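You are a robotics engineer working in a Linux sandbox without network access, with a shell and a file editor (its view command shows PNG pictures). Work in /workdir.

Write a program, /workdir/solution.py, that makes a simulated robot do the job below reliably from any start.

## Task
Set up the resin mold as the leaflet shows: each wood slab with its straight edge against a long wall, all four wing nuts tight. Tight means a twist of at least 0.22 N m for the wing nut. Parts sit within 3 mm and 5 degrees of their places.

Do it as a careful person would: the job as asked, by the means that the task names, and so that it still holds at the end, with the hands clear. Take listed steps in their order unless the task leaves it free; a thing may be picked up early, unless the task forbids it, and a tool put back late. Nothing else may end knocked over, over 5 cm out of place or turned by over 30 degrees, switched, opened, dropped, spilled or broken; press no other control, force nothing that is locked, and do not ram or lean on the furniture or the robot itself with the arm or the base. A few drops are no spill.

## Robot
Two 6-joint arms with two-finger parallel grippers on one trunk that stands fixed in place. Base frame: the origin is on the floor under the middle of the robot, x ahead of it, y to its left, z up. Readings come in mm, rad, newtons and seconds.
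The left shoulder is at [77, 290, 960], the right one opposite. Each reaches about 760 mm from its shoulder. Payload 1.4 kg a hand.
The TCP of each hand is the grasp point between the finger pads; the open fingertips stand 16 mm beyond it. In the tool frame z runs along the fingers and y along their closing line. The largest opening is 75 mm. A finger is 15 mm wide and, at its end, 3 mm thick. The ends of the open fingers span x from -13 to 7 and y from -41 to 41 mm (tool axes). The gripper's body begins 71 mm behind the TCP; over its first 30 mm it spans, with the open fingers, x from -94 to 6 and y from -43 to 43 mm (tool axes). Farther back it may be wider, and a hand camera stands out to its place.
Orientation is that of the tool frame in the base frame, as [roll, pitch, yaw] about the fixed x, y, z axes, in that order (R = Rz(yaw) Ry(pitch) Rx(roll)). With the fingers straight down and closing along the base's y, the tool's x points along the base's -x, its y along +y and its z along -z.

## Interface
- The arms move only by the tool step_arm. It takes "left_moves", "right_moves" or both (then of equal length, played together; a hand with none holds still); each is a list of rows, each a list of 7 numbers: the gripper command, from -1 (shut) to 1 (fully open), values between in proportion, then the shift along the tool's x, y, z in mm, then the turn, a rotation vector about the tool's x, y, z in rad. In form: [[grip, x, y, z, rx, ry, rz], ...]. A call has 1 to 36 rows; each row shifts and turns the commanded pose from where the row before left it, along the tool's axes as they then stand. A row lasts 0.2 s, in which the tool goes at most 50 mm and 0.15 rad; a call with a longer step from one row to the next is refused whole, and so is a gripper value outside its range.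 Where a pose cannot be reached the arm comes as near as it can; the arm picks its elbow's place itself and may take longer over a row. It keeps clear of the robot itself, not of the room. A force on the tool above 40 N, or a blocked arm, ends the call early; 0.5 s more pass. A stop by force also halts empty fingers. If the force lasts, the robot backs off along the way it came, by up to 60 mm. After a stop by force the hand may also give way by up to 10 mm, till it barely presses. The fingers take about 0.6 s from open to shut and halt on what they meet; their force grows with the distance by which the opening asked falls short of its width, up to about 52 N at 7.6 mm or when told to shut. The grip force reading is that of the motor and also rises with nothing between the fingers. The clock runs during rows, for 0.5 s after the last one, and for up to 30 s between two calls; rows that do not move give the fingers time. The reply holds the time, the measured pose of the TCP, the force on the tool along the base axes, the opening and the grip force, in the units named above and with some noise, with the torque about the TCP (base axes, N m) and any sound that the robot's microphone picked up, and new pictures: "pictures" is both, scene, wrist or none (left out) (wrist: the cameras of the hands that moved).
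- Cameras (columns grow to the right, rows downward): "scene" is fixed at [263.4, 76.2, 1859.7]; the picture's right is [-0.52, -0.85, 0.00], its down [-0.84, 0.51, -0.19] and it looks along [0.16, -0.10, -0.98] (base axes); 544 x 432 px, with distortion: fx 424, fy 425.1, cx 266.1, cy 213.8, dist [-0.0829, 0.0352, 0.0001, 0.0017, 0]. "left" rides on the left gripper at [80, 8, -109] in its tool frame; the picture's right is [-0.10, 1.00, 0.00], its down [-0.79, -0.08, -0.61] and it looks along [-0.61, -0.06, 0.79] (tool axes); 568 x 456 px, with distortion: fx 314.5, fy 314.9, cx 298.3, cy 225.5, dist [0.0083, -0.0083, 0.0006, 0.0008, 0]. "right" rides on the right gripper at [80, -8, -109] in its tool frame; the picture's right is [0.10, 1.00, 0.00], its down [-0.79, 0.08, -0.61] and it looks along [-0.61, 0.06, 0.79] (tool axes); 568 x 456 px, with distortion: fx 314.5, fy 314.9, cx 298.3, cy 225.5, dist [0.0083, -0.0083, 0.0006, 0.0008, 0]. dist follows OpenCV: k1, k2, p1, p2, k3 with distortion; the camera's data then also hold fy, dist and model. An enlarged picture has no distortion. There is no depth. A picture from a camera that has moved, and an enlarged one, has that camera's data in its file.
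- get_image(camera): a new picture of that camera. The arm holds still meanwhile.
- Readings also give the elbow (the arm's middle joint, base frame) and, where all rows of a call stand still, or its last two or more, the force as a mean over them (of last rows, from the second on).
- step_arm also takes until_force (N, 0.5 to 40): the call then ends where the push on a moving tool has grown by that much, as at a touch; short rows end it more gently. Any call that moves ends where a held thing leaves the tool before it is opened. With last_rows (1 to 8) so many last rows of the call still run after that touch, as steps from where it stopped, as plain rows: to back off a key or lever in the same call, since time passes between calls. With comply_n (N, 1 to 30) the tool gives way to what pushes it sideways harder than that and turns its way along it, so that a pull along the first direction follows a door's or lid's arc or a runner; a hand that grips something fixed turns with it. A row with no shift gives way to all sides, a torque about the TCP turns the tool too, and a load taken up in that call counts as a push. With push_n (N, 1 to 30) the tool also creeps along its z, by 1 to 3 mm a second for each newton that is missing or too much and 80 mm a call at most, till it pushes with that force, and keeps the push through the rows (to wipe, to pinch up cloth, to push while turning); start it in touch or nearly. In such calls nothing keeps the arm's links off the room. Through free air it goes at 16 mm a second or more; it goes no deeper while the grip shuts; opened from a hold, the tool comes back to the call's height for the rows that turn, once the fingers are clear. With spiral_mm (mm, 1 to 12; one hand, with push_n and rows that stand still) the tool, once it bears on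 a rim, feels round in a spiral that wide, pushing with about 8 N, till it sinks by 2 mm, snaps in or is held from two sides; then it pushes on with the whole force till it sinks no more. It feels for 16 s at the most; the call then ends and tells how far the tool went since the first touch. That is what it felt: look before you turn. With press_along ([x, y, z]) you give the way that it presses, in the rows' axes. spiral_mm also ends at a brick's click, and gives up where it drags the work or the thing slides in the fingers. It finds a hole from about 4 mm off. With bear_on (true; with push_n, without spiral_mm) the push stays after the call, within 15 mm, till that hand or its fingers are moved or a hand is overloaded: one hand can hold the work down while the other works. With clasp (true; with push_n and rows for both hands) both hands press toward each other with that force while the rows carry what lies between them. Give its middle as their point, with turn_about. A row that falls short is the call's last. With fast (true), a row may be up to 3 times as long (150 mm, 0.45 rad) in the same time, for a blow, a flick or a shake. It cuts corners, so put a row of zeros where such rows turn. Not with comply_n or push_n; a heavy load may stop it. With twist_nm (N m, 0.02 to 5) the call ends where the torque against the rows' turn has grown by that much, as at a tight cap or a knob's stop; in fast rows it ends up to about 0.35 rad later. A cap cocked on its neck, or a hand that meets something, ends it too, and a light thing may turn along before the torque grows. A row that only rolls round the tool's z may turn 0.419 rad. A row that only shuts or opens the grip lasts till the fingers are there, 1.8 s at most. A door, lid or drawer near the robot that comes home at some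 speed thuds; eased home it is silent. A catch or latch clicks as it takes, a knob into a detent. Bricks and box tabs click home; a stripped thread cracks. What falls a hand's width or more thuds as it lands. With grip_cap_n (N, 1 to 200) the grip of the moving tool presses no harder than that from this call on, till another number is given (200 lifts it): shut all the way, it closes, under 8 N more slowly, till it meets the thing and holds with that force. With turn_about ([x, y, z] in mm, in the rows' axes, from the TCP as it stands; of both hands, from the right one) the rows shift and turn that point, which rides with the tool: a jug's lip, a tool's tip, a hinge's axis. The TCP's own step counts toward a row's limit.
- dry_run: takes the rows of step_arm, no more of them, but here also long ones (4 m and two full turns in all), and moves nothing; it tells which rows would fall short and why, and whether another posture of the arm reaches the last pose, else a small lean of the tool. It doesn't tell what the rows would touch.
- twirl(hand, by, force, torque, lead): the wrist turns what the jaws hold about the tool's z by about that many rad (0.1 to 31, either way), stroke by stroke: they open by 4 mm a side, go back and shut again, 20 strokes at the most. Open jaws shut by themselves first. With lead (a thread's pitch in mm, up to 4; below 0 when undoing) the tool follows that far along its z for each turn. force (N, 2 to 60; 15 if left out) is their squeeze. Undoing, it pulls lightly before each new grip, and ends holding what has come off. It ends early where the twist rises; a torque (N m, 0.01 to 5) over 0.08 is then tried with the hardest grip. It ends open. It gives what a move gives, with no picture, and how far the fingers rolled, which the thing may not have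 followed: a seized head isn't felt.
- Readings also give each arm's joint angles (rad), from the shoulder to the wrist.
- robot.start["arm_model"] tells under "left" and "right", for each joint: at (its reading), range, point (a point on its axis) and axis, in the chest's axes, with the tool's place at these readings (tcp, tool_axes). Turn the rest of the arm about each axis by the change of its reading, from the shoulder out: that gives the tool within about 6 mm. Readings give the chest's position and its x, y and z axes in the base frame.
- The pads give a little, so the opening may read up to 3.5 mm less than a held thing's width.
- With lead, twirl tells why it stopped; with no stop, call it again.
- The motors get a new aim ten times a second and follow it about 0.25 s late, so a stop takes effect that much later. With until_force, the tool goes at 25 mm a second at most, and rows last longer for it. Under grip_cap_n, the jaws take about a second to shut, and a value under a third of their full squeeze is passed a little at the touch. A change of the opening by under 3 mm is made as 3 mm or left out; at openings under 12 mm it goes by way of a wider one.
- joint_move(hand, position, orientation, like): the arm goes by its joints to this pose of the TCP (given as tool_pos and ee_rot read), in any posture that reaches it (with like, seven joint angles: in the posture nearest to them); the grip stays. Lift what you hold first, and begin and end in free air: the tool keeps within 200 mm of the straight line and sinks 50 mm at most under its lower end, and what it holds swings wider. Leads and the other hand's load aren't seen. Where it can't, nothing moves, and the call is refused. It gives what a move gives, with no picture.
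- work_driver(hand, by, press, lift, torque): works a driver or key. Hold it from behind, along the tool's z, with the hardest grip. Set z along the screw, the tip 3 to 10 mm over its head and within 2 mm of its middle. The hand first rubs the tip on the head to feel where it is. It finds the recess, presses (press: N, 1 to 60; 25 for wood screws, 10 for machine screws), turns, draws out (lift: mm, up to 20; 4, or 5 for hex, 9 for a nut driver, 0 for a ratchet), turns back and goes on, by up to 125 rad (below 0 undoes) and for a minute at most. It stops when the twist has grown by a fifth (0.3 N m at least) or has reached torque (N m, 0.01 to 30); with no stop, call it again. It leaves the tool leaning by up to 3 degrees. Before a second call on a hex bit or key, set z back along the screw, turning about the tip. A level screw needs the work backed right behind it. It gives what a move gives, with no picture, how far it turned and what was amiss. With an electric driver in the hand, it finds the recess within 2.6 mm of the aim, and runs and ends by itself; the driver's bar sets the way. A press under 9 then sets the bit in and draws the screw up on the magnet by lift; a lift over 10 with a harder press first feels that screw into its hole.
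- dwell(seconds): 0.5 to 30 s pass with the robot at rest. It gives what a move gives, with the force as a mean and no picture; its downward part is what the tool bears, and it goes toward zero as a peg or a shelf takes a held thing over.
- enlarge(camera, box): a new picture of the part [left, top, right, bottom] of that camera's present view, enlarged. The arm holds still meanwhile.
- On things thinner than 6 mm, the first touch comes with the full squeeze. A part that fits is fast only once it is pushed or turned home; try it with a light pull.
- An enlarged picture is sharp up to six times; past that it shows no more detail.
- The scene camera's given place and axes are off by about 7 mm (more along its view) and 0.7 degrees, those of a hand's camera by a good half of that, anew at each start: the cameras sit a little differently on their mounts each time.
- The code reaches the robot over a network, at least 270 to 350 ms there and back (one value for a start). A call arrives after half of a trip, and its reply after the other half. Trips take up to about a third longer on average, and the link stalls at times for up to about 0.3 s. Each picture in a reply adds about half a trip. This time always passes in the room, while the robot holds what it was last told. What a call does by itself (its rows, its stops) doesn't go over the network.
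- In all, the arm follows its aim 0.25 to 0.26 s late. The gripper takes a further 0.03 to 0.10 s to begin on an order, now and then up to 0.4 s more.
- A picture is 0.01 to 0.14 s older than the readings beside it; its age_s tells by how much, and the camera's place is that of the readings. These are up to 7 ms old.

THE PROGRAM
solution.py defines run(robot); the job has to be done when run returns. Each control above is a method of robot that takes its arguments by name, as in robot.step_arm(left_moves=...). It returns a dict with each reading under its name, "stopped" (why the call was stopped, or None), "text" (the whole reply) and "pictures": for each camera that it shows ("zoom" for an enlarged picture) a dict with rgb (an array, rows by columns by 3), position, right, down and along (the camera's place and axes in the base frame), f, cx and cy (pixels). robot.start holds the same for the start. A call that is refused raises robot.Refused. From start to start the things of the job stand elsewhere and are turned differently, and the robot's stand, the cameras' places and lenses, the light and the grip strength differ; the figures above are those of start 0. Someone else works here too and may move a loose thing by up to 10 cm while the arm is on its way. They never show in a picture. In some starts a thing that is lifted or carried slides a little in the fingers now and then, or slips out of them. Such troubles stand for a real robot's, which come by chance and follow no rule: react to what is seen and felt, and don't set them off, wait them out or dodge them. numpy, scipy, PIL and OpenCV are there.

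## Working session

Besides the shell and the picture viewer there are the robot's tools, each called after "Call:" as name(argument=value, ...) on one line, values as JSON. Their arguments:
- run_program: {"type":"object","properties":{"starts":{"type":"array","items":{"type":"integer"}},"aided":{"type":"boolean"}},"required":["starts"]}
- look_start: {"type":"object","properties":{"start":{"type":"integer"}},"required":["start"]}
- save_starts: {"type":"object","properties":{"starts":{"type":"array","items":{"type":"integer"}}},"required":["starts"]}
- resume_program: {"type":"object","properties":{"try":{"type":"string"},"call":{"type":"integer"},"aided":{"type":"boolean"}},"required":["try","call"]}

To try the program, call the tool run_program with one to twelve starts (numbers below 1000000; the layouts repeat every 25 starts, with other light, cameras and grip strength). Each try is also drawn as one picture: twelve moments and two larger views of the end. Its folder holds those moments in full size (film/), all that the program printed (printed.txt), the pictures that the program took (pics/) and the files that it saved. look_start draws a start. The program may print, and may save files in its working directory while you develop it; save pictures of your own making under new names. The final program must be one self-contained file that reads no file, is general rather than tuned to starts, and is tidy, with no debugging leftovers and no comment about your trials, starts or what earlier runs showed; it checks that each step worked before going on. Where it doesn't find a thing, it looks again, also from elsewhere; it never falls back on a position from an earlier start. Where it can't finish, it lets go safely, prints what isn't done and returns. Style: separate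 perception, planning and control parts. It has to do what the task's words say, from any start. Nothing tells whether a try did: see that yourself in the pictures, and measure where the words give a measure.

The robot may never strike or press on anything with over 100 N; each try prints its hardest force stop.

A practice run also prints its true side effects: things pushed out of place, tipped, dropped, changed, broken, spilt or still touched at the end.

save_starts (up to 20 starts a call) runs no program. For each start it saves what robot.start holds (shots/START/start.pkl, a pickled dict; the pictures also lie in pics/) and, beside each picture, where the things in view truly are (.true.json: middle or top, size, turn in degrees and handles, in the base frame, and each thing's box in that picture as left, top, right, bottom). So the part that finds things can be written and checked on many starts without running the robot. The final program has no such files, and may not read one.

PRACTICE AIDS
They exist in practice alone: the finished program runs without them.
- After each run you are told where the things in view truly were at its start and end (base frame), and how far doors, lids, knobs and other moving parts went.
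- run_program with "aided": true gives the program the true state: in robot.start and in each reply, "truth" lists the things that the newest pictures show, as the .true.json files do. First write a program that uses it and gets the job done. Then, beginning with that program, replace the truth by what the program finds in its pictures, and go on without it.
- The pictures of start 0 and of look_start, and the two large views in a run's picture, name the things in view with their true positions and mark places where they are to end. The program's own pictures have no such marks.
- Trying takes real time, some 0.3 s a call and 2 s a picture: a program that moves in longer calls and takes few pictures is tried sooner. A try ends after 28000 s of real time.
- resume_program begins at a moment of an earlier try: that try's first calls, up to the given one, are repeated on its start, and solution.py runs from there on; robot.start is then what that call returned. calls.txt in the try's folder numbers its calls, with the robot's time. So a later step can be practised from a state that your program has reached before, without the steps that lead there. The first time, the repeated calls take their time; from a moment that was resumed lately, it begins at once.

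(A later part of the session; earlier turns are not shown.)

```bash
cd /workdir && cat src/g_control.py src/i_job.py
```

```text
# ======================================================================================
# Control: the arms
# ======================================================================================
STIFFNESS = np.array([80.0, 80.0, 80.0, 12.0, 10.0, 10.0])  # N m per rad
STICTION = np.array([3.5, 12.0, 7.0, 6.0, 4.5, 5.0]) / 1000  # how far a joint's aim leads it


class Mishap(Exception):
    """A step did not work out."""


class Arm:
    """One arm with its gripper and camera. Poses are true ones, as the belief has them."""

    def __init__(self, rig, name):
        self.rig, self.name, start, belief = rig, name, rig.reply, rig.world.belief
        foot = pose(position=np.add(start["chest position"], (60, 300 * SIDE[name], 0)))
        self.hand = belief.add(Hand(foot), Hand.SPREAD)
        mount = inv(self.read_pose()) @ picture_pose(start["pictures"][name])
        self.camera = belief.add(Node(self.hand, mount), spread(3.5, 0.3))
        self.note_readings()
        self.aim, self.order = self.joints, self.opening
        self.sag, self.stuck = np.zeros(6), np.zeros(6)
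        self.fingers_seen, self.load, self.parked = False, None, False

    def reading(self, what):
        return self.rig.reply[f"{self.name}_{what}"]

    def read_pose(self):
        return pose(Rotation.from_euler("xyz", self.reading("ee_rot")).as_matrix(), self.reading("tool_pos"))

    def note_readings(self):
        self.joints = arm_joints(inv(self.hand.foot) @ self.read_pose())[0]
        self.opening = self.reading("grip_width")
        self.hand.read(self.joints)

    @property
    def pose(self):
        return self.hand.pose

    def rows(self, aims, pace, turn_pace):
        """Rows of step_arm that lead through the aims of the joints."""
        rows, joints, grip = [], self.aim, float(np.clip(2 * self.order / FULL_OPENING - 1, -1, 1))
        for aim in aims:
            for count in itertools.count(1):
                frames = [arm_chain(joints + (aim - joints) * i / count)[2] for i in range(count + 1)]
                steps = [difference(inv(a) @ b, np.eye(4)) for a, b in zip(frames, frames[1:])]
                if all(norm(step[:3]) <= pace and norm(step[3:]) <= turn_pace for step in steps):
                    break
            rows += [[grip, *map(float, step)] for step in steps]
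            joints = aim
        return rows

    def drive(self, aims, pace=35.0, turn_pace=0.13, look=False, **options):
        """Leads the joints' aim through the given values."""
        rows, self.parked = self.rows(aims, pace, turn_pace), False
        for first in range(0, len(rows), 36):
            pictures = "wrist" if look and first + 36 >= len(rows) else "none"
            reply = self.rig.call("step_arm", **{self.name + "_moves": rows[first:first + 36]}, pictures=pictures, **options)
            if reply["stopped"]:
                self.aim, self.stuck = self.joints, np.zeros(6)
                if "twist_nm" in options and "torque" in reply["stopped"]:
                    return
                raise Mishap(f"the {self.name} arm was stopped: {reply['stopped']}")
        self.aim = aims[-1]

    def lead(self, start, end):
        """By how much the aim must lead for the joints to go from start to end against friction."""
        return np.clip(self.stuck + 3 * (end - start), -STICTION, STICTION)

    def travel(self, path, learn=0.7, **options):
        """Moves freely through the joint readings of the path."""
        aims, start = [], self.joints
        for joints in path:
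            self.stuck = self.lead(start, joints)
            aims.append(joints + self.sag + self.stuck)
            start = joints
        self.drive(aims, **options)
        self.sag = self.sag + learn * (path[-1] - self.joints)

    def press(self, poses, force=(0, 0, 0), **options):
        """Leads the tool through the poses, with the aim beyond them by what gives the force, in N."""
        aims, start = [], self.joints
        for tool, push in zip(poses, np.broadcast_to(force, (len(poses), 3))):
            joints = self.hand.joints_for(tool)[0]
            points, axes, frame = arm_chain(joints)
            self.stuck, start = self.lead(start, joints), joints
            aims.append(joints + self.sag + self.stuck + np.cross(axes, frame[:3, 3] - points) @ push / 1000 / STIFFNESS)
        self.drive(aims, **options)

    def relax(self, **options):
        """Brings the aim back to where the tool is, so that it stops pressing."""
        self.stuck = np.zeros(6)
        self.drive([self.joints + self.sag], **options)

    def line(self, start, end, step=25.0):
        """Joint readings along the straight way between two poses."""
        way = difference(end, start)
        count = max(1, int(np.ceil(max(norm(way[:3]) / step, norm(way[3:]) / 0.12))))
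        return [self.hand.joints_for(blend(start, end, (i + 1) / count))[0] for i in range(count)]

    def move(self, *targets, **options):
        """Moves freely along straight ways through the poses."""
        starts = (self.pose, *targets)
        self.travel([joints for a, b in zip(starts, targets) for joints in self.line(a, b)], **options)

    def miss(self, target):
        return difference(target, self.pose)

    def settle(self, target, across=0.8, along=1.5, tries=4):
        """Corrects till the tool is within so many mm of the pose, sideways and in height."""
        for _ in range(tries):
            miss = self.miss(target)
            if norm(miss[:2]) < across and abs(miss[2]) < along and norm(miss[3:]) < 0.012:
                break
            self.move(target, learn=0.5)

    def set_opening(self, opening, **options):
        self.order = opening
        self.drive([self.aim], **options)

    def carrying(self, frame):
        """The tool's pose that puts what it holds at the frame."""
        return frame @ inv(self.load.state)

    def points(self):
        """Points all over the hand and what it holds, in the tool's axes."""
        points = hand_points(round(max(self.order, self.opening)))
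        if self.load is None:
            return points
        return np.vstack([points, apply(self.load.state, np.vstack([self.load.shape.sole, self.load.shape.sole * 0.4]))])

    def screens(self):
        """What of the hand hides things from its camera."""
        return [(self.pose, hand_solids(round(self.opening)), 1.5 if self.fingers_seen else 7.0)]

    def calibrate_camera(self, sight):
        """Finds where the camera sits, from the open fingertips in its picture."""
        belief = self.rig.world.belief
        before = belief.save()
        tips = [Body(FingerShape(side), self.hand, pose(position=(0, side * self.opening / 2, 0))) for side in (-1, 1)]
        fit(belief, sight.views, self.camera, tips, reaches=(20, 12, 6, 3, 2.5))
        self.fingers_seen = min(tip.support for tip in tips) > 0.85
        if not self.fingers_seen:
            belief.restore(before)

    def body_screens(self):
        """What of the arm hides things from other cameras."""
        points = apply(self.hand.true_foot, arm_chain(self.joints)[0])
        joints = [points[0] - 150 * UP, *points[1:5], apply(self.pose, (-30, 0, -70)), self.camera.pose[:3, 3]]
        links = [Solid(np.vstack([a + box(*[(-42, 42)] * 3), b + box(*[(-42, 42)] * 3)])) for a, b in zip(joints, joints[1:])]
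        return [(np.eye(4), links, 0.0), (self.pose, hand_solids(round(self.opening)), 5.0)]


class Rig:
    """The robot with its two arms and three cameras."""

    def __init__(self, robot, world):
        self.robot, self.world, self.reply = robot, world, robot.start
        self.arms = [Arm(self, name) for name in SIDE]
        self.scene_camera = world.belief.add(Node(None, picture_pose(robot.start["pictures"]["scene"])), spread(8, 0.6))

    def call(self, control, **arguments):
        reply = getattr(self.robot, control)(**arguments)
        if "left_tool_pos" in reply:
            self.reply = reply
            for arm in self.arms:
                arm.note_readings()
        return reply

    def picture(self, camera):
        return View(self.call("get_image", camera=camera)["pictures"][camera])

    def enlarged(self, camera, view, centre, times):
        """An enlarged picture round a pixel of the camera's whole view."""
        size = view.size / times
        corner = np.clip(centre - size / 2, 0, view.size - size)
        box_ = [int(value) for value in (*corner, *(corner + size))]
        return View(self.robot.enlarge(camera=camera, box=box_)["pictures"]["zoom"])

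    def scene_sight(self, area=None, grain=1.1):
        """The scene camera's picture, with enlarged ones of about grain mm a pixel that cover the points of the area."""
        view = self.picture("scene")
        screens = [screen for arm in self.arms for screen in arm.body_screens()]
        sight = Sight(self.scene_camera, [view], lambda: list(screens))
        if area is None:
            return sight
        local = apply(inv(self.scene_camera.pose), area)
        times = np.clip(np.median(local[:, 2]) / view.focal[0] / grain, 1.5, 6)
        pixels = view.project(local)
        pixels, size = pixels[view.shows(pixels, 0)], view.size / times
        while len(pixels) > 0.02 * len(area):
            corner = pixels[pixels[:, 1].argmin()]
            band = pixels[pixels[:, 1] < corner[1] + size[1] - 6]
            centre = np.array([band[:, 0].min(), corner[1]]) - 3 + size / 2
            sight.views.append(self.enlarged("scene", view, centre, times))
            pixels = pixels[(np.abs(pixels - centre) > size / 2 - 2).any(axis=1)]
        return sight

    def hand_sight(self, arm, close_up=None, times=3.0):
        """The picture that came with the arm's last move, or a new one, and an enlarged one round a point."""
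        picture = self.reply["pictures"].get(arm.name)
        views = [View(picture) if picture else self.picture(arm.name)]
        if close_up is not None:
            views.append(self.enlarged(arm.name, views[0], views[0].project(apply(inv(arm.camera.pose), close_up)), times))
        self.world.belief.forget(arm.hand, Hand.PLAY_SPREAD, Hand.PLAY)
        arm.hand.state = arm.hand.state * (np.arange(len(arm.hand.state)) < Hand.PLAY.start)
        return Sight(arm.camera, views, arm.screens)



# ======================================================================================
# The job
# ======================================================================================
SLAB_GAP = 14.0  # room for a finger between a slab and its wall
ENTRY = {LONG_WALL: STUD_TOP - PLATE_TOP, SHORT_WALL: WALL_HEIGHT, WALNUT: WALL_HEIGHT, MAPLE: WALL_HEIGHT,
         BAR: STUD_TOP - PLATE_TOP - WALL_HEIGHT, NUT: STUD_TOP - BAR_TOP}
MOST_TRIES = 8


class Job(Handler):
    """The leaflet's steps in their order."""

    def __init__(self, robot):
        super().__init__(robot)
        self.home, self.done = None, 0

    def steps(self):
        yield "finding the parts", self.explore
        yield "the near long wall", lambda: self.mount(LONG_WALL, NEAR_WALL)
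        yield "bringing the base within reach", lambda: self.move_base(near_berth(self.world))
        yield "the far long wall", lambda: self.mount(LONG_WALL, FAR_WALL)
        for place in SHORT_WALL_PLACES:
            yield "a short wall", functools.partial(self.mount, SHORT_WALL, place)
        for shape, place in SLAB_PLACES.items():
            yield f"the {shape.name}", functools.partial(self.mount, shape, slid(place, 0, SLAB_GAP, 0))
            yield f"the {shape.name} against its wall", functools.partial(self.close_gap, shape)
        for place in BAR_PLACES:
            yield "a clamp bar", functools.partial(self.mount, BAR, place)
        yield "bringing the studs within reach", lambda: self.move_base(screwing_berth(self.world, self.arms))
        for place in NUT_PLACES:
            yield "a wing nut", functools.partial(self.fasten, place)
        yield "putting the mold back", lambda: self.move_base(self.home)

    def explore(self):
        sight = self.survey()
        if self.base.parent is None:
            raise Mishap("the base was not found")
        self.calibrate()
        self.world.find_outline(sight)
        self.world.find_leaflet(sight)
        self.home = self.base.pose

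    def keep_free(self):
        """The table that the base has yet to slide over."""
        return [swept_zone(self.base.pose, near_berth(self.world))]

    def candidates(self, shape):
        if not self.world.loose(shape):
            self.survey()
        if not self.world.loose(shape):
            raise Mishap(f"no loose {shape.name} was found")
        return self.world.loose(shape)

    def fetch(self, shape, places, arms=None):
        """Gets a part into a hand that can bring it to one of the places on the base; returns the plan and that place."""
        for _ in range(6):
            bodies, goals = self.candidates(shape), [self.base.pose @ place for place in places]
            plans = [plan_transfer(self.world, self.arms, body, goals, self.keep_free(), arms) for body in bodies]
            plan = min(filter(None, plans), key=lambda plan: plan.cost, default=None)
            if plan is None:
                self.rake(min(bodies, key=lambda body: body.pose[0, 3]))
                continue
            log('plan', shape.name, plan.arm.name, plan.final, plan.cost, plan.body.pose[:2, 3], plan.place[:2, 3])
            self.take(plan.arm, plan.body, plan.grasp)
            if plan.final:
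                return plan, next(place for place, goal in zip(places, goals) if goal is plan.place)
            self.set_down(plan.arm, plan.place)
        raise Mishap(f"no way was found to bring a {shape.name}")

    def mount(self, shape, place):
        plan, local = self.fetch(shape, [place @ flat(0, 0, 0, turn) for turn in np.arange(0, 6, shape.period)])
        self.insert(plan.arm, local, ENTRY[shape])
        self.leave_mounted(plan.arm, local, release_opening(plan.grasp))

    def close_gap(self, shape):
        slab, x = self.world.mounted(shape)[0], 0.0
        for _ in range(4):
            self.nudge(slab, x)
            off = self.offset(slab, SLAB_PLACES[shape])
            if off[1] + abs(off[5]) * shape.length / 2 < 1.6:
                return
            x = 40 * np.sign(off[5]) * (abs(off[5]) > 0.004)
        raise Mishap(f"the {shape.name} does not lie against its wall")

    def move_base(self, goal):
        if norm(goal[:2, 3] - self.base.pose[:2, 3]) < 10:
            return
        zones = [swept_zone(self.base.pose, goal)]
        for body in in_zone(self.world, zones[0]):
            plan = plan_transfer(self.world, self.arms, body, [], zones)
            if plan is None:
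                raise Mishap(f"there is no place for the {body.shape.name} out of the base's way")
            log('plan aside', body.shape.name, plan.arm.name, plan.cost, body.pose[:2, 3], plan.place[:2, 3])
            self.take(plan.arm, body, plan.grasp)
            self.set_down(plan.arm, plan.place)
        self.tow(goal)

    def fasten(self, place):
        arm = min(self.arms, key=lambda arm: plan_strokes(arm.hand, self.base.pose @ place)[0])
        yaw = plan_strokes(arm.hand, self.base.pose @ place)[1]
        plan, _ = self.fetch(NUT, [place @ flat(0, 0, 0, yaw + turn) for turn in (0, np.pi)], [arm])
        local = place @ flat(0, 0, 0, yaw + yaw_of(pose(DOWN) @ arm.load.state))
        self.insert(arm, local, ENTRY[NUT])
        tool, height = self.screw(arm, place, yaw)
        self.nut_state = arm, place, yaw, height
        checkpoint(self, 'seat')
        raise SystemExit

    def work(self):
        steps = list(self.steps())
        while self.done < len(steps):
            name, step = steps[self.done]
            checkpoint(self, '%02d' % self.done); log('STEP', self.done, name)
            for attempt in range(MOST_TRIES):
                try:
                    if attempt:
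                        self.free_hands()
                    step()
                    break
                except Mishap as mishap:
                    log('MISHAP', mishap)
            else:
                print("Not done:", ", ".join(name for name, _ in steps[self.done:]))
                return
            self.done += 1
        for arm in self.arms:
            self.park(arm)


def run(robot):
    Job(robot).work()
```

```bash
cd /workdir && cat src/h_handling.py
```

```text
# ======================================================================================
# Control: looking, taking, carrying and fitting
# ======================================================================================
IN_HAND = spread([1.5, 0.5, 1.5], [0.7, 2.0, 0.7])
CREEP = spread([0.8, 0.1, 0.8], [0.15, 1.0, 0.15])
SLIP = spread([7, 0.5, 5], [1, 8, 1])
PUSHED = on_plane(30, 8)
QUICK = dict(pace=48, turn_pace=0.148)
ROLLING = dict(fast=True, turn_pace=0.3)
THREAD_PITCH = 1.25


class Handler:
    """The skills that the job is made of."""

    def __init__(self, robot):
        self.world = World()
        self.rig = Rig(robot, self.world)
        self.arms, self.base = self.rig.arms, self.world.base

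    # ---- looking ----
    def look(self, arm, doubts=None, wide=False, close_up=None):
        world, doubts = self.world, dict(doubts or {})
        sight = self.rig.hand_sight(arm, close_up)
        if not arm.fingers_seen and arm.load is None and arm.opening > 40:
            arm.calibrate_camera(sight)
        if arm.load is not None:
            world.belief.loosen(arm.load, CREEP)
            doubts[arm.load] = SLIP
        world.update(sight, doubts, wide)
        log_look(self, arm, sight)
        if world.agreement()[1] > 0.5:
            missing = world.drop_missing()
            if missing: log('  MISSING', [b.shape.name for b in missing])
            world.discover(sight, {body.shape for body in missing})
        return sight

    def survey(self):
        """Parks the arms and searches the scene camera's pictures for what is lost."""
        world, rig = self.world, self.rig
        for arm in self.arms:
            self.park(arm)
        if world.outline is None:
            world.find_outline(rig.scene_sight())
        area = np.array([(x, y, world.level + 10) for x in range(230, 800, 20) for y in range(-560, 740, 20)])
        sight = rig.scene_sight(area[world.on_table(area) > 25])
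        if world.known():
            world.update(sight, {self.base: PUSHED})
            world.drop_missing()
        world.discover(sight)
        world.refine(sight)
        log('survey', 'lost', [b.shape.name for b in world.lost()])
        return sight

    def calibrate(self):
        """Looks at the parts from several postures of each arm, which tells how its readings are off."""
        centre = self.base.pose[:3, 3]
        for arm in self.arms:
            for count, (back, aside, height, lean, roll) in enumerate(
                    [(170, 40, 220, 12, 0), (170, 270, 220, 10, 0), (130, 170, 140, 5, 75), (150, 120, 140, 5, -75),
                     (120, 20, 130, 22, 20)]):
                point = centre + [-back, SIDE[arm.name] * aside, height]
                tool = drawn_in(arm.hand, hanging(arm.hand, point, rad(lean), rad(roll)))
                arm.travel([arm.hand.joints_for(tool)[0]], look=True, **QUICK)
                sight = self.look(arm, wide=count < 2)
                if count < 2:
                    self.world.discover(sight)
            self.park(arm)

    # ---- moving ----
    def park(self, arm):
        if not arm.parked:
            tool = parking_pose(arm.hand, self.rig.scene_camera.pose[:3, 3])
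            arm.travel(route(arm.hand, Relief(self.world), arm.points(), tool), **QUICK)
            arm.parked = True

    def go_over(self, arm, tool, least):
        """Brings the hand, clear of everything, to at least so many mm over a pose."""
        for other in self.arms:
            if other is not arm:
                self.park(other)
        relief, points = Relief(self.world), arm.points()
        above = hover(arm.hand, relief, points, tool, least)
        if above is None:
            raise Mishap("there is no room over the place")
        arm.travel(route(arm.hand, relief, points, above), look=True, **({} if arm.load else QUICK))

    def rise(self, arm, least=30):
        """Lifts the hand till it is clear of everything."""
        start = arm.pose
        above = hover(arm.hand, Relief(self.world), arm.points(), start, least)
        if above is None:
            above = drawn_in(arm.hand, raised(start, 90))
        arm.move(raised(start, 0.6 * (above - start)[2, 3]), above, pace=20, look=True)

    def lower(self, arm, tool, height):
        """Brings the fingertips down from so high over a pose, between things."""
        over = raised(tool, height)
        arm.move(over, pace=20)
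        arm.settle(over, 1.5, 3.0, 2)
        arm.move(tool, pace=10, learn=0)
        if arm.miss(tool)[2] < -2.5:
            arm.move(raised(tool, max(-4, arm.miss(tool)[2] / 2)), pace=10, learn=0)
        log('  lower', deg6(arm.miss(tool)))
        if arm.miss(tool)[2] < -5:
            raise Mishap("the fingers did not get down")

    # ---- taking and letting go ----
    def sight_part(self, arm, body, tool, opening):
        """Looks at a part from over a pose of the tool, and returns that pose as the part is then seen."""
        world, expected, arm.order = self.world, body.pose, opening
        self.go_over(arm, tool, 40)
        watched = self.base if body.parent is self.base else body
        world.belief.loosen(watched, on_plane(2, 2))
        sight = self.look(arm, {watched: PUSHED}, close_up=body.pose[:3, 3] if body.shape is NUT else None)
        if watched is body and body.parent is not None and not world.confirms(body, 0.5):
            world.lose(body)
            world.discover(sight, [body.shape])
        if body.parent is None or norm(body.pose[:3, 3] - expected[:3, 3]) > 15 or abs(
                wrap(yaw_of(body.pose) - yaw_of(expected))) > 0.3:
            raise Mishap(f"the {body.shape.name} is not where it was")
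        return body.pose @ inv(expected) @ tool

    def take(self, arm, body, grasp):
        self.lower(arm, self.sight_part(arm, body, body.pose @ grasp.tool, grasp.opening), body.shape.top)
        arm.set_opening(0)
        log('  shut', arm.opening, grasp.width)
        rough = body.shape is NUT and not grasp.exact
        if arm.opening < 1.2 or (abs(arm.opening + 1 - grasp.width) > 5 and not rough):
            self.world.belief.loosen(body, on_plane(4, 10))
            raise Mishap(f"the fingers did not close on the {body.shape.name}")
        local, seen = inv(grasp.tool), inv(arm.pose) @ body.pose
        local = nudged(local, difference(seen, local) * [1, 0, 1, 0, 1, 0])
        self.world.attach(body, arm.hand, local, IN_HAND)
        arm.load = body
        self.rise(arm)
        self.check_load(arm)
        log('  held', deg6(difference(body.state, local)))

    def check_load(self, arm, doubts=None):
        if arm.opening < 1.2:
            raise Mishap(f"the {arm.load.shape.name} slipped from the fingers")
        self.look(arm, doubts)

    def let_go(self, arm, opening):
        arm.relax()
        arm.set_opening(opening)
        arm.load = None

    def set_down(self, arm, place):
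        body = arm.load
        self.go_over(arm, arm.carrying(place), 20)
        self.check_load(arm)
        arm.move(arm.carrying(raised(place, 5)), pace=15)
        for force in (2, 4):
            arm.press([arm.carrying(place)], (0, 0, -force), pace=4)
            if (body.pose - place)[2, 3] < 2.5:
                break
        log('  down', deg6(difference(body.pose, place)))
        frame = body.pose
        self.let_go(arm, 52 if body.shape is NUT else arm.opening + 16)
        self.world.lay(body, frame, 2, 1.5)
        self.rise(arm)
        sight = self.look(arm, {body: on_plane(6, 4)})
        if body.shape is NUT and body.parent is not None and not self.world.confirms(body, 0.75):
            self.world.lose(body)
            self.world.discover(sight, [NUT])

    def rake(self, body):
        """Pulls a part that is out of reach nearer."""
        plan = plan_rake(self.world, self.arms, body)
        if plan is None:
            raise Mishap(f"the {body.shape.name} is out of reach")
        arm, start, end = plan
        way = (end - start)[:3, 3]
        start = self.sight_part(arm, body, start, 50)
        self.lower(arm, start, body.shape.top)
        arm.press([shifted(start, way * share) for share in np.linspace(0.1, 1, 10)], way / norm(way), pace=12)
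        moved = (arm.pose - start)[:3, 3] * [1, 1, 0]
        arm.move(shifted(arm.pose, -way / norm(way) * (6 + body.shape.height)), pace=15, learn=0)
        self.world.lay(body, shifted(body.pose, moved * max(0, 1 - 10 / norm(moved))), 12, 10)
        self.rise(arm, 60)
        self.look(arm, {body: PUSHED})
        log('  raked', moved, body.support)

    def free_hands(self):
        """After a mishap: puts down what is still held, and lifts the hands clear."""
        for arm in self.arms:
            if arm.load is not None and arm.opening < 1.2:
                self.world.lose(arm.load)
                arm.load = None
            if arm.load is not None:
                arm.relax()
                self.rise(arm, 15)
                relief = Relief(self.world)
                places = [place for place in free_places(self.world, relief, arm.load.shape)
                          if strain(arm.hand, arm.carrying(place)) < 1
                          and relief.clearance(apply(arm.carrying(place), hand_points(round(arm.opening + 16))), 4) > 1]
                self.set_down(arm, min(places, key=lambda place: norm(place - arm.load.pose)))
            elif not arm.parked:
                self.let_go(arm, min(FULL_OPENING, arm.opening + 8))
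                self.rise(arm)

    # ---- fitting ----
    def offset(self, body, local):
        """How a part lies against a place on the base, in the place's axes."""
        return difference(inv(self.base.pose @ local) @ body.pose, np.eye(4))

    def line_up(self, arm, local, height):
        """Brings what the hand holds to just over a place on the base, by sight."""
        self.go_over(arm, arm.carrying(self.base.pose @ local), height + 12)
        self.world.belief.loosen(self.base, on_plane(1, 0.5))
        self.check_load(arm, {self.base: PUSHED})
        if not self.world.confirms(self.base, 0.5):
            raise Mishap("the base is not where it was")
        for _ in range(4):
            arm.move(arm.carrying(self.base.pose @ raised(local, height)), pace=10, learn=0.5, look=True)
            self.check_load(arm)
            off = self.offset(arm.load, raised(local, height))
            log('  line', deg6(off))
            if norm(off[:2]) < 1.4 and abs(off[2]) < 3 and norm(off[3:]) < 0.012:
                break

    def work_in(self, arm, local, entry, radius=5.0, swing=rad(1.2), force=3.0):
        """Bears lightly on the rim and circles ever wider till the part sinks in."""
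        place = self.base.pose @ local
        for first, last in ((0.0, 0.35), (0.35, 0.7), (0.7, 1.0), (1.0, 0.2)):
            poses = []
            for step, size in enumerate(np.linspace(first, last, 18)):
                angle = step * 2 * np.pi / 6
                twist = [size * radius * np.cos(angle), size * radius * np.sin(angle), entry - 3, 0, 0,
                         min(1, 0.3 + size) * swing * np.sin(angle * 2 / 3)]
                poses.append(arm.carrying(nudged(place, np.array(twist))))
            arm.press(poses, (0, 0, -force))
            off = self.offset(arm.load, raised(local, entry))
            log('  work', deg6(off))
            if off[2] < -3.5:
                return True
        return False

    def push_home(self, arm, local):
        body, place = arm.load, self.base.pose @ local
        for force in (2, 5, 8):
            heights = [*np.arange(self.offset(body, local)[2] - 3, 0, -4), 0, 0, 0]
            arm.press([arm.carrying(place @ flat(0, 0, z, 0.006 * (-1) ** i)) for i, z in enumerate(heights)], (0, 0, -force))
            log('  home', deg6(self.offset(body, local)))
            if self.offset(body, local)[2] < 2.5:
                return True
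        return False

    def insert(self, arm, local, entry):
        """Brings what the hand holds into its place, which it enters from so many mm above."""
        for _ in range(4):
            self.line_up(arm, local, entry + 4)
            if self.work_in(arm, local, entry) and (arm.load.shape is NUT or self.push_home(arm, local)):
                return
            arm.relax()
            self.rise(arm, 10)
        raise Mishap(f"the {arm.load.shape.name} did not go in")

    def leave_mounted(self, arm, local, opening):
        body = arm.load
        self.let_go(arm, opening)
        play = on_plane(2, 1) if body.shape in SLAB_PLACES else on_plane(0.5, 0.3)
        self.world.attach(body, self.base, local, play)
        self.world.belief.loosen(self.base, on_plane(1.5, 0.5))
        self.rise(arm)
        self.look(arm, {self.base: on_plane(6, 3)})
        log('  mounted', body.shape.name, deg6(self.offset(body, local)), body.seen, body.support)

    def nudge(self, slab, x):
        """Pushes a slab against its wall with the shut fingers."""
        plan = plan_nudge(self.world, self.arms, slab, x)
        if plan is None:
            raise Mishap(f"there is no room beside the {slab.shape.name}")
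        arm, start, end = plan
        way = (end - start)[:3, 3]
        start = self.sight_part(arm, slab, start, 0)
        self.lower(arm, start, WALL_HEIGHT)
        arm.press([shifted(start, way * share) for share in (0.2, 0.4, 0.6, 0.8, 0.9, 1, 1)], 2.5 * way / norm(way))
        log('  nudge', deg6(arm.miss(shifted(start, way))))
        arm.press([shifted(start, way - 9 * way / norm(way))], pace=8)
        self.world.attach(slab, self.base, slid(SLAB_PLACES[slab.shape], 0, 1, 0), on_plane(2.5, 1.2))
        self.world.belief.loosen(self.base, on_plane(1.5, 0.5))
        self.rise(arm, 50)
        self.look(arm, {slab: on_plane(6, 2)})
        log('  nudged', deg6(self.offset(slab, SLAB_PLACES[slab.shape])), slab.seen, slab.support)

    def tow(self, goal):
        """Slides the base over the table to the goal, holding a part that is mounted on it."""
        world, base = self.world, self.base
        plan = plan_tow(world, self.arms, goal)
        if plan is None:
            raise Mishap("the base is out of reach")
        arm, handle, grasp = plan
        self.lower(arm, self.sight_part(arm, handle, handle.pose @ grasp.tool, grasp.opening), handle.shape.top)
        arm.set_opening(0)
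        grip, effort = inv(base.pose) @ arm.pose, 3.0 + len(world.mounted()) / 2
        try:
            for _ in range(14):
                start, end = arm.pose, goal @ grip
                way = (end - start)[:3, 3] * [1, 1, 0]
                log('  tow', way[:2], effort, deg6(arm.miss(end))[2:])
                if norm(way) < 6:
                    break
                start, share = raised(start, (end - start)[2, 3]), min(1, 60 / norm(way))
                arm.press([blend(start, end, share * i / 8) for i in range(1, 9)], effort * way / norm(way), pace=15)
                lag = (blend(start, end, share) - arm.pose)[:3, 3] @ way / norm(way)
                effort = np.clip(effort + 0.12 * lag, 2, 25)
        finally:
            world.lay(base, arm.pose @ inv(grip), 5, 2)
        self.let_go(arm, grasp.width + 10)
        self.rise(arm)
        self.look(arm, {base: PUSHED}, wide=True)
        log('  towed', deg6(difference(base.pose, goal)))

    # ---- screwing ----
    def screw(self, arm, place, yaw):
        """Runs a nut down in half turns from the given yaw of the tool; the hand holds it on the stud's tip."""
        world, nut = self.world, arm.load
        wings = yaw_of(inv(self.base.pose @ place) @ nut.pose) - yaw
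        grip = pose(DOWN, (0, 0, Grasp.TIP_HEIGHTS[NUT] + FINGERTIP))
        height, arm.load = self.offset(nut, place)[2], None
        world.attach(nut, self.base, place @ flat(0, 0, height, yaw + wings), spread([0.3, 0.3, 0.7], [1, 1, 3]))

        def tool(turn, z):
            return self.base.pose @ place @ flat(0, 0, z, yaw - turn) @ grip

        for stroke in range(30):
            if height < 1.8:
                break
            arm.press([tool(turn, height) for turn in np.linspace(0, np.pi, 13)[1:]], (0, 0, -1.5), **ROLLING)
            turned_by = np.pi - wrap(yaw_of(arm.pose) - yaw_of(tool(np.pi, 0)))
            height -= THREAD_PITCH * turned_by / (2 * np.pi)
            log('  stroke', stroke, height, np.degrees(turned_by), arm.opening, deg6(arm.miss(tool(np.pi, height)))[:3], np.array(arm.reading('ft_torque')) * 100)
            arm.set_opening(54)
            look = stroke % 4 == 0
            arm.travel([arm.hand.joints_for(tool(turn, height))[0] for turn in np.linspace(np.pi, 0, 13)[1:]], look=look, **ROLLING)
            wings += np.pi - turned_by
            nut.state = place @ flat(0, 0, height, yaw + wings)
            if look:
                world.belief.loosen(nut, spread([0, 0, 0.5], [0, 0, 4]))
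                world.belief.loosen(self.base, on_plane(0.5, 0.2))
                self.look(arm, close_up=nut.pose[:3, 3])
                off = self.offset(nut, place)
                log('  nut seen', off[:3], height, np.degrees(wings), np.degrees(wrap(yaw_of(inv(place) @ nut.state) - yaw)), nut.support)
                height, wings = off[2], wrap(yaw_of(inv(place) @ nut.state) - yaw, np.pi)
            arm.settle(tool(0, height), 2.0, 1.5, 2)
            arm.set_opening(0)
        return tool, height
```

```bash
cd /workdir && cat src/c_belief.py src/e_world.py
```

```text
# ======================================================================================
# Perception: what is believed about the poses, and how surely
# ======================================================================================
class Node:
    """A pose relative to a parent's. Its state moves by twists in the parent's axes."""

    def __init__(self, parent, local):
        self.parent, self.state, self.slot = parent, local, None

    @property
    def pose(self):
        return self.state if self.parent is None else self.parent.pose @ self.state

    def step(self, change):
        self.state = nudged(self.state, change)

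    def twists(self):
        """How the node moves, as a twist about the origin, for each entry of its state."""
        axes = np.eye(3) if self.parent is None else self.parent.pose[:3, :3]
        return np.block([[axes, skew(self.pose[:3, 3]) @ axes], [np.zeros((3, 3)), axes]])


class Body(Node):
    """A part, with how much of it the last fit saw and how much of that agreed."""

    def __init__(self, shape, parent, local):
        super().__init__(parent, local)
        self.shape, self.seen, self.support = shape, 0.0, 0.0


class Hand(Node):
    """Where a tool truly is, given the readings: the arm's foot, joints and links are all a little off."""
    FOOT, ZERO, FLEX, PLAY = (slice(6 * i, 6 * i + 6) for i in range(4))
    USUAL = np.r_[0, 0, 0, 0, -0.014, 0, np.zeros(6), 0, 0.0012, 0.002, 0.012, 0.005, 0, np.zeros(6)]
    PLAY_SPREAD = np.array([2.2, 1.0, 1.2, 1.6, 1.6, 1.5]) / 1000
    SPREAD = np.r_[2, 2, 2, 0.003, 0.006, 0.001, 0.012, 0.015, 0.012, 0.035, 0.035, 0.045,
                   0, 0.001, 0.002, 0.01, 0.015, 0, PLAY_SPREAD]

    def __init__(self, foot):
        super().__init__(None, self.USUAL)
        self.foot, self.joints, self.torques = foot, np.zeros(6), np.zeros(6)

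    def read(self, joints):
        self.joints, self.torques = joints, weight_torques(joints)

    def errors(self, torques):
        return self.state[self.ZERO] + self.state[self.FLEX] * torques + self.state[self.PLAY]

    @property
    def true_foot(self):
        return nudged(self.foot, self.state[self.FOOT])

    @property
    def pose(self):
        return self.true_foot @ arm_chain(self.joints + self.errors(self.torques))[2]

    def joints_for(self, tool):
        """The joint readings at which the tool is truly at this pose, and the arm's stretch."""
        joints, stretch = arm_joints(inv(self.true_foot) @ tool)
        return joints - self.errors(weight_torques(joints)), stretch

    def pose_at(self, joints):
        return self.true_foot @ arm_chain(joints + self.errors(weight_torques(joints)))[2]

    def step(self, change):
        self.state = self.state + change

    def twists(self):
        foot = self.true_foot
        points, axes, _ = arm_chain(self.joints + self.errors(self.torques))
        axes = axes @ foot[:3, :3].T
        joints = np.c_[np.cross(apply(foot, points), axes), axes].T
        return np.hstack([Node(None, foot).twists(), joints, joints * self.torques, joints])


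class Belief:
    """The joint uncertainty of all nodes: a Kalman filter whose mean the nodes hold."""

    def __init__(self):
        self.nodes, self.covariance = [], np.zeros((0, 0))

    def add(self, node, sigma):
        size = len(self.covariance)
        node.slot = slice(size, size + len(sigma))
        self.covariance = np.pad(self.covariance, (0, len(sigma)))
        self.nodes.append(node)
        self.loosen(node, sigma)
        return node

    def loosen(self, node, sigma):
        self.covariance[node.slot, node.slot] += np.diag(np.square(sigma))

    def forget(self, node, sigma, part=slice(None)):
        """Makes a node's state, or a part of it, this uncertain and unrelated to the rest."""
        entries = np.arange(len(self.covariance))[node.slot][part]
        self.covariance[entries], self.covariance[:, entries] = 0, 0
        self.covariance[entries, entries] = np.square(sigma)

    def twists(self, node):
        out = np.zeros((6, len(self.covariance)))
        while node is not None:
            if node.slot is not None:
                out[:, node.slot] = node.twists()
            node = node.parent
        return out

    def relative(self, node, other):
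        """How the node moves against the other, as a twist about its own origin, for each entry."""
        twists = self.twists(node) - self.twists(other)
        twists[:3] -= skew(node.pose[:3, 3]) @ twists[3:]
        return twists

    def step(self, change):
        for node in self.nodes:
            node.step(change[node.slot])

    def save(self):
        return [node.state for node in self.nodes], self.covariance.copy()

    def restore(self, saved):
        states, covariance = saved
        self.nodes, self.covariance = self.nodes[:len(states)], covariance.copy()
        for node, state in zip(self.nodes, states):
            node.state = state


# ======================================================================================
# Perception: the map of the table and the parts
# ======================================================================================
TABLE_HEIGHT, TABLE_SPREAD = 740.0, 25.0  # a work table's usual height, till the cameras tell
LEAST_QUALITY = 0.72
WORK_AREA = np.array([[150.0, -750.0], [900.0, 850.0]])


def on_plane(shift, turn_deg):
    """The spread of a thing that lies on a level face."""
    return spread([shift, shift, 0.05], [0.03, 0.03, turn_deg])


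class Sight:
    """Pictures from one place of a camera, with what hides things in them."""

    def __init__(self, camera, views, screens):
        self.camera, self.views, self.screens = camera, views, screens
        self.table = table_tint(views[0])


class World:
    """Where the table and the parts are believed to be."""

    def __init__(self):
        self.belief = Belief()
        self.table = self.belief.add(Node(None, flat(0, 0, TABLE_HEIGHT)), spread([0, 0, TABLE_SPREAD], 0))
        self.bodies = [self.belief.add(Body(shape, None, np.eye(4)), np.zeros(6))
                       for shape, count in KIT.items() for _ in range(count)]
        self.base = self.bodies[0]
        self.outline, self.leaflet = None, None

    @property
    def level(self):
        return self.table.pose[2, 3]

    def known(self, shape=None):
        return [body for body in self.bodies if body.parent is not None and shape in (None, body.shape)]

    def lost(self, shape=None):
        return [body for body in self.bodies if body.parent is None and shape in (None, body.shape)]

    def loose(self, shape=None):
        return [body for body in self.known(shape) if body.parent is self.table and body is not self.base]

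    def mounted(self, shape=None):
        return [body for body in self.known(shape) if body.parent is self.base]

    def resting(self):
        return [body for body in self.known() if not isinstance(body.parent, Hand)]

    def attach(self, body, parent, local, sigma):
        body.parent, body.state = parent, local
        self.belief.forget(body, sigma)

    def lay(self, body, frame, shift=3.0, turn_deg=2.0):
        self.attach(body, self.table, flat(frame[0, 3], frame[1, 3], 0, yaw_of(frame)), on_plane(shift, turn_deg))

    def lose(self, body):
        self.attach(body, None, np.eye(4), np.zeros(6))

    def blockers(self, sight, but):
        return sight.screens() + [(body.pose, body.shape.solids, 1.0) for body in self.known() if body is not but]

    def in_sight(self, sight):
        lens, view, out = inv(sight.camera.pose), sight.views[0], []
        for body in self.known():
            local = apply(lens @ body.pose, body.shape.rim[::8])
            if (view.shows(view.project(local)) & (local[:, 2] > 30)).any():
                out.append(body)
        return out

    def refine(self, sight, reaches=(8, 4, 2.5), start=None, extra=()):
        """Fits everything in sight to the pictures."""
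        for body in self.bodies:
            body.seen, body.support = 0.0, 0.0
        return fit(self.belief, sight.views, sight.camera, self.in_sight(sight) + list(extra), sight.screens,
                   reaches, start)

    def group(self, body):
        """The body and what is mounted on it."""
        return [body] + [other for other in self.known() if other.parent is body]

    def agreement(self, bodies=None):
        """How much edge of the bodies the last fit saw, and the share of it that agreed."""
        bodies = bodies or self.bodies
        seen = sum(body.seen for body in bodies)
        return seen, sum(body.seen * body.support for body in bodies) / max(seen, 1)

    def confirms(self, body, least=0.6):
        return self.agreement(self.group(body))[1] > least

    def update(self, sight, doubts=None, wide=False):
        """Fits all in sight. Where that goes badly it searches by colour: first for a shift of the
        whole view, then for each doubted body within its spread."""
        before, outcomes, doubts = self.belief.save(), [], doubts or {}
        large = [body for body in self.in_sight(sight) if body.shape is not NUT]
        still = [body for body in large if body.parent is not sight.camera.parent]
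        searches = [(None, []), (None, still)][::-1 if wide else 1]
        searches += [(body, [other for other in self.group(body) if other in large]) for body in doubts]
        for doubted, group in searches:
            if outcomes and (not group or sight.table is None):
                continue
            self.belief.restore(before)
            if doubted is not None:
                self.belief.loosen(doubted, doubts[doubted])
            start = None
            if group and sight.table is not None:
                start = sweep(self.belief, sight.views[0], sight.camera, group, sight.table, sight.screens())
            self.refine(sight, start=start)
            seen, share = self.agreement()
            tallies = [(body.seen, body.support) for body in self.bodies]
            outcomes.append((seen * (share - 0.5) - 5 * len(outcomes), self.belief.save(), tallies))
            if share > 0.75 and all(self.confirms(body, 0.7) for body in doubts):
                break
        _, best, tallies = max(outcomes, key=lambda outcome: outcome[0])
        self.belief.restore(best)
        for body, tally in zip(self.bodies, tallies):
            body.seen, body.support = tally

    def drop_missing(self):
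        """Gives up the loose parts that should have shown well in the last fit, and did not."""
        missing = [body for body in self.loose() if body.seen > 0.12 * len(body.shape.rim) + 25 and body.support < 0.3]
        for body in missing:
            self.lose(body)
        return missing

    def sharpest(self, sight, body):
        """The most enlarged of the views that show the body's middle."""
        local = apply(inv(sight.camera.pose), body.pose[:3, 3] + UP * body.shape.height)
        return max(sight.views, key=lambda view: view.focal[0] * view.shows(view.project(local), 10))

    def align_wings(self, sight, nut):
        """Turns a nut about its axis to where its wings show best."""
        local, lens, blockers, view = nut.state, sight.camera.pose, self.blockers(sight, nut), self.sharpest(sight, nut)
        turns, scores = rad(np.arange(0, 180, 6)), []
        for turn in turns:
            nut.state = local @ flat(0, 0, 0, turn)
            scores.append(edge_score(view, lens, nut, blockers, 1.5) @ [1, -0.1])
        nut.state = local @ flat(0, 0, 0, turns[np.argmax(scores)])

    def try_place(self, sight, body, place):
        """Fits a lost body from a proposed place; returns how well it agrees, and where."""
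        before, nut = self.belief.save(), body.shape is NUT
        self.attach(body, self.table, place, on_plane(8, 15 if nut else 4))
        blockers = self.blockers(sight, body)
        views = [self.sharpest(sight, body)] if nut else sight.views[1:] or sight.views
        for reaches in ((8, 4), (4, 2.5)):
            fit(self.belief, views, sight.camera, [body], lambda: blockers, reaches)
            if nut and reaches[0] == 8:
                self.align_wings(sight, body)
                self.belief.loosen(body, on_plane(2, 10))
        quality, place = body.support * min(1, body.seen / (25 if nut else 120)), body.state
        self.belief.restore(before)
        self.lose(body)
        return quality, place

    def discover(self, sight, shapes=KIT):
        """Searches the pictures for the parts that are lost."""
        for shape in shapes:
            if not self.lost(shape) or sight.table is None:
                continue
            top = TopView(sight.views, sight.camera.pose, sight.screens() + self.furniture(), self.level + shape.height,
                          WORK_AREA, 1.0 if shape is NUT else 2.0)
            for body in self.known():
                top.erase(body)
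            count = len(self.lost(shape)) + 2
            places = (propose_nuts(top, sight.table, count + 2) if shape is NUT
                      else propose_long(top, shape, sight.table, count))
            trials = [self.try_place(sight, self.lost(shape)[0], flat(x, y, 0, yaw + turn))
                      for x, y, yaw in places for turn in np.arange(0, shape.period - 0.1, np.pi)]
            for quality, place in sorted(trials, key=lambda trial: -trial[0]):
                if self.lost(shape) and quality > LEAST_QUALITY:
                    body = self.lost(shape)[0]
                    self.lay(body, place, 6, 3)
                    if self.overlaps(body):
                        self.lose(body)
            if shape is BASE and self.known(BASE):
                self.refine(sight)
                if self.base.pose[0, 1] < 0:
                    self.base.state = self.base.state @ flat(0, 0, 0, np.pi)
                if self.leaflet is None:
                    self.find_leaflet(sight)

    def find_leaflet(self, sight):
        """The leaflet leans on its stand behind the base's first place: finds the outline of its grey sheet."""
        view, lens, half = sight.views[0], inv(sight.camera.pose), LEAFLET_WIDTH / 2
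        grey = likeness(tint(cv2.blur(view.rgb, (2, 2))), "paper", sight.table)
        rim, ways = along_line([(half, 0), (half, LEAFLET_HEIGHT), (-half, LEAFLET_HEIGHT), (-half, 0), (half, 0)], 20)
        inward = ways[:, ::-1] * [-1, 1]
        bands = np.array([rim + 6 * inward, rim - 6 * inward]) @ [[0, 1, 0], [LEAFLET_SLOPE, 0, 1]]

        def contrast(frame):
            pixels = view.project(apply(lens @ frame, bands)).astype(np.float32)
            inner, outer = cv2.remap(grey, pixels, None, cv2.INTER_LINEAR)
            return (inner - 0.7 * outer).mean()

        x, y = self.base.pose[:2, 3]
        self.leaflet = max((flat(x + dx, y + dy, self.level, rad(yaw)) for dx in range(112, 190, 6)
                            for dy in range(-140, 141, 6) for yaw in range(-6, 7, 2)), key=contrast)

    def find_outline(self, sight):
        self.outline = table_outline(TopView(sight.views, sight.camera.pose, [], self.level, WORK_AREA, 2.0), sight.table)

    def on_table(self, points):
        """How far inside the table's edges each point is."""
        outline = self.outline.astype(np.float32)
        return np.array([cv2.pointPolygonTest(outline, (float(x), float(y)), True) for x, y, *_ in points])

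    def furniture(self):
        """The leaflet on its stand, as blockers."""
        if self.leaflet is None:
            return []
        ys = (-LEAFLET_WIDTH / 2 - 8, LEAFLET_WIDTH / 2 + 8)
        steps = [Solid(box((0.85 * LEAFLET_SLOPE * z - 5, LEAFLET_DEPTH), ys, (0, z + 30)))
                 for z in np.arange(0, LEAFLET_HEIGHT, 30)]
        return [(self.leaflet, steps, 0.0)]

    def overlaps(self, body):
        inner = apply(body.pose, body.shape.face * [1, 1, 0] + [0, 0, 3])
        return any((other.shape.solids[0].distance(apply(inv(other.pose), inner)) < -1).mean() > 0.1
                   for other in self.known() if other is not body)
```

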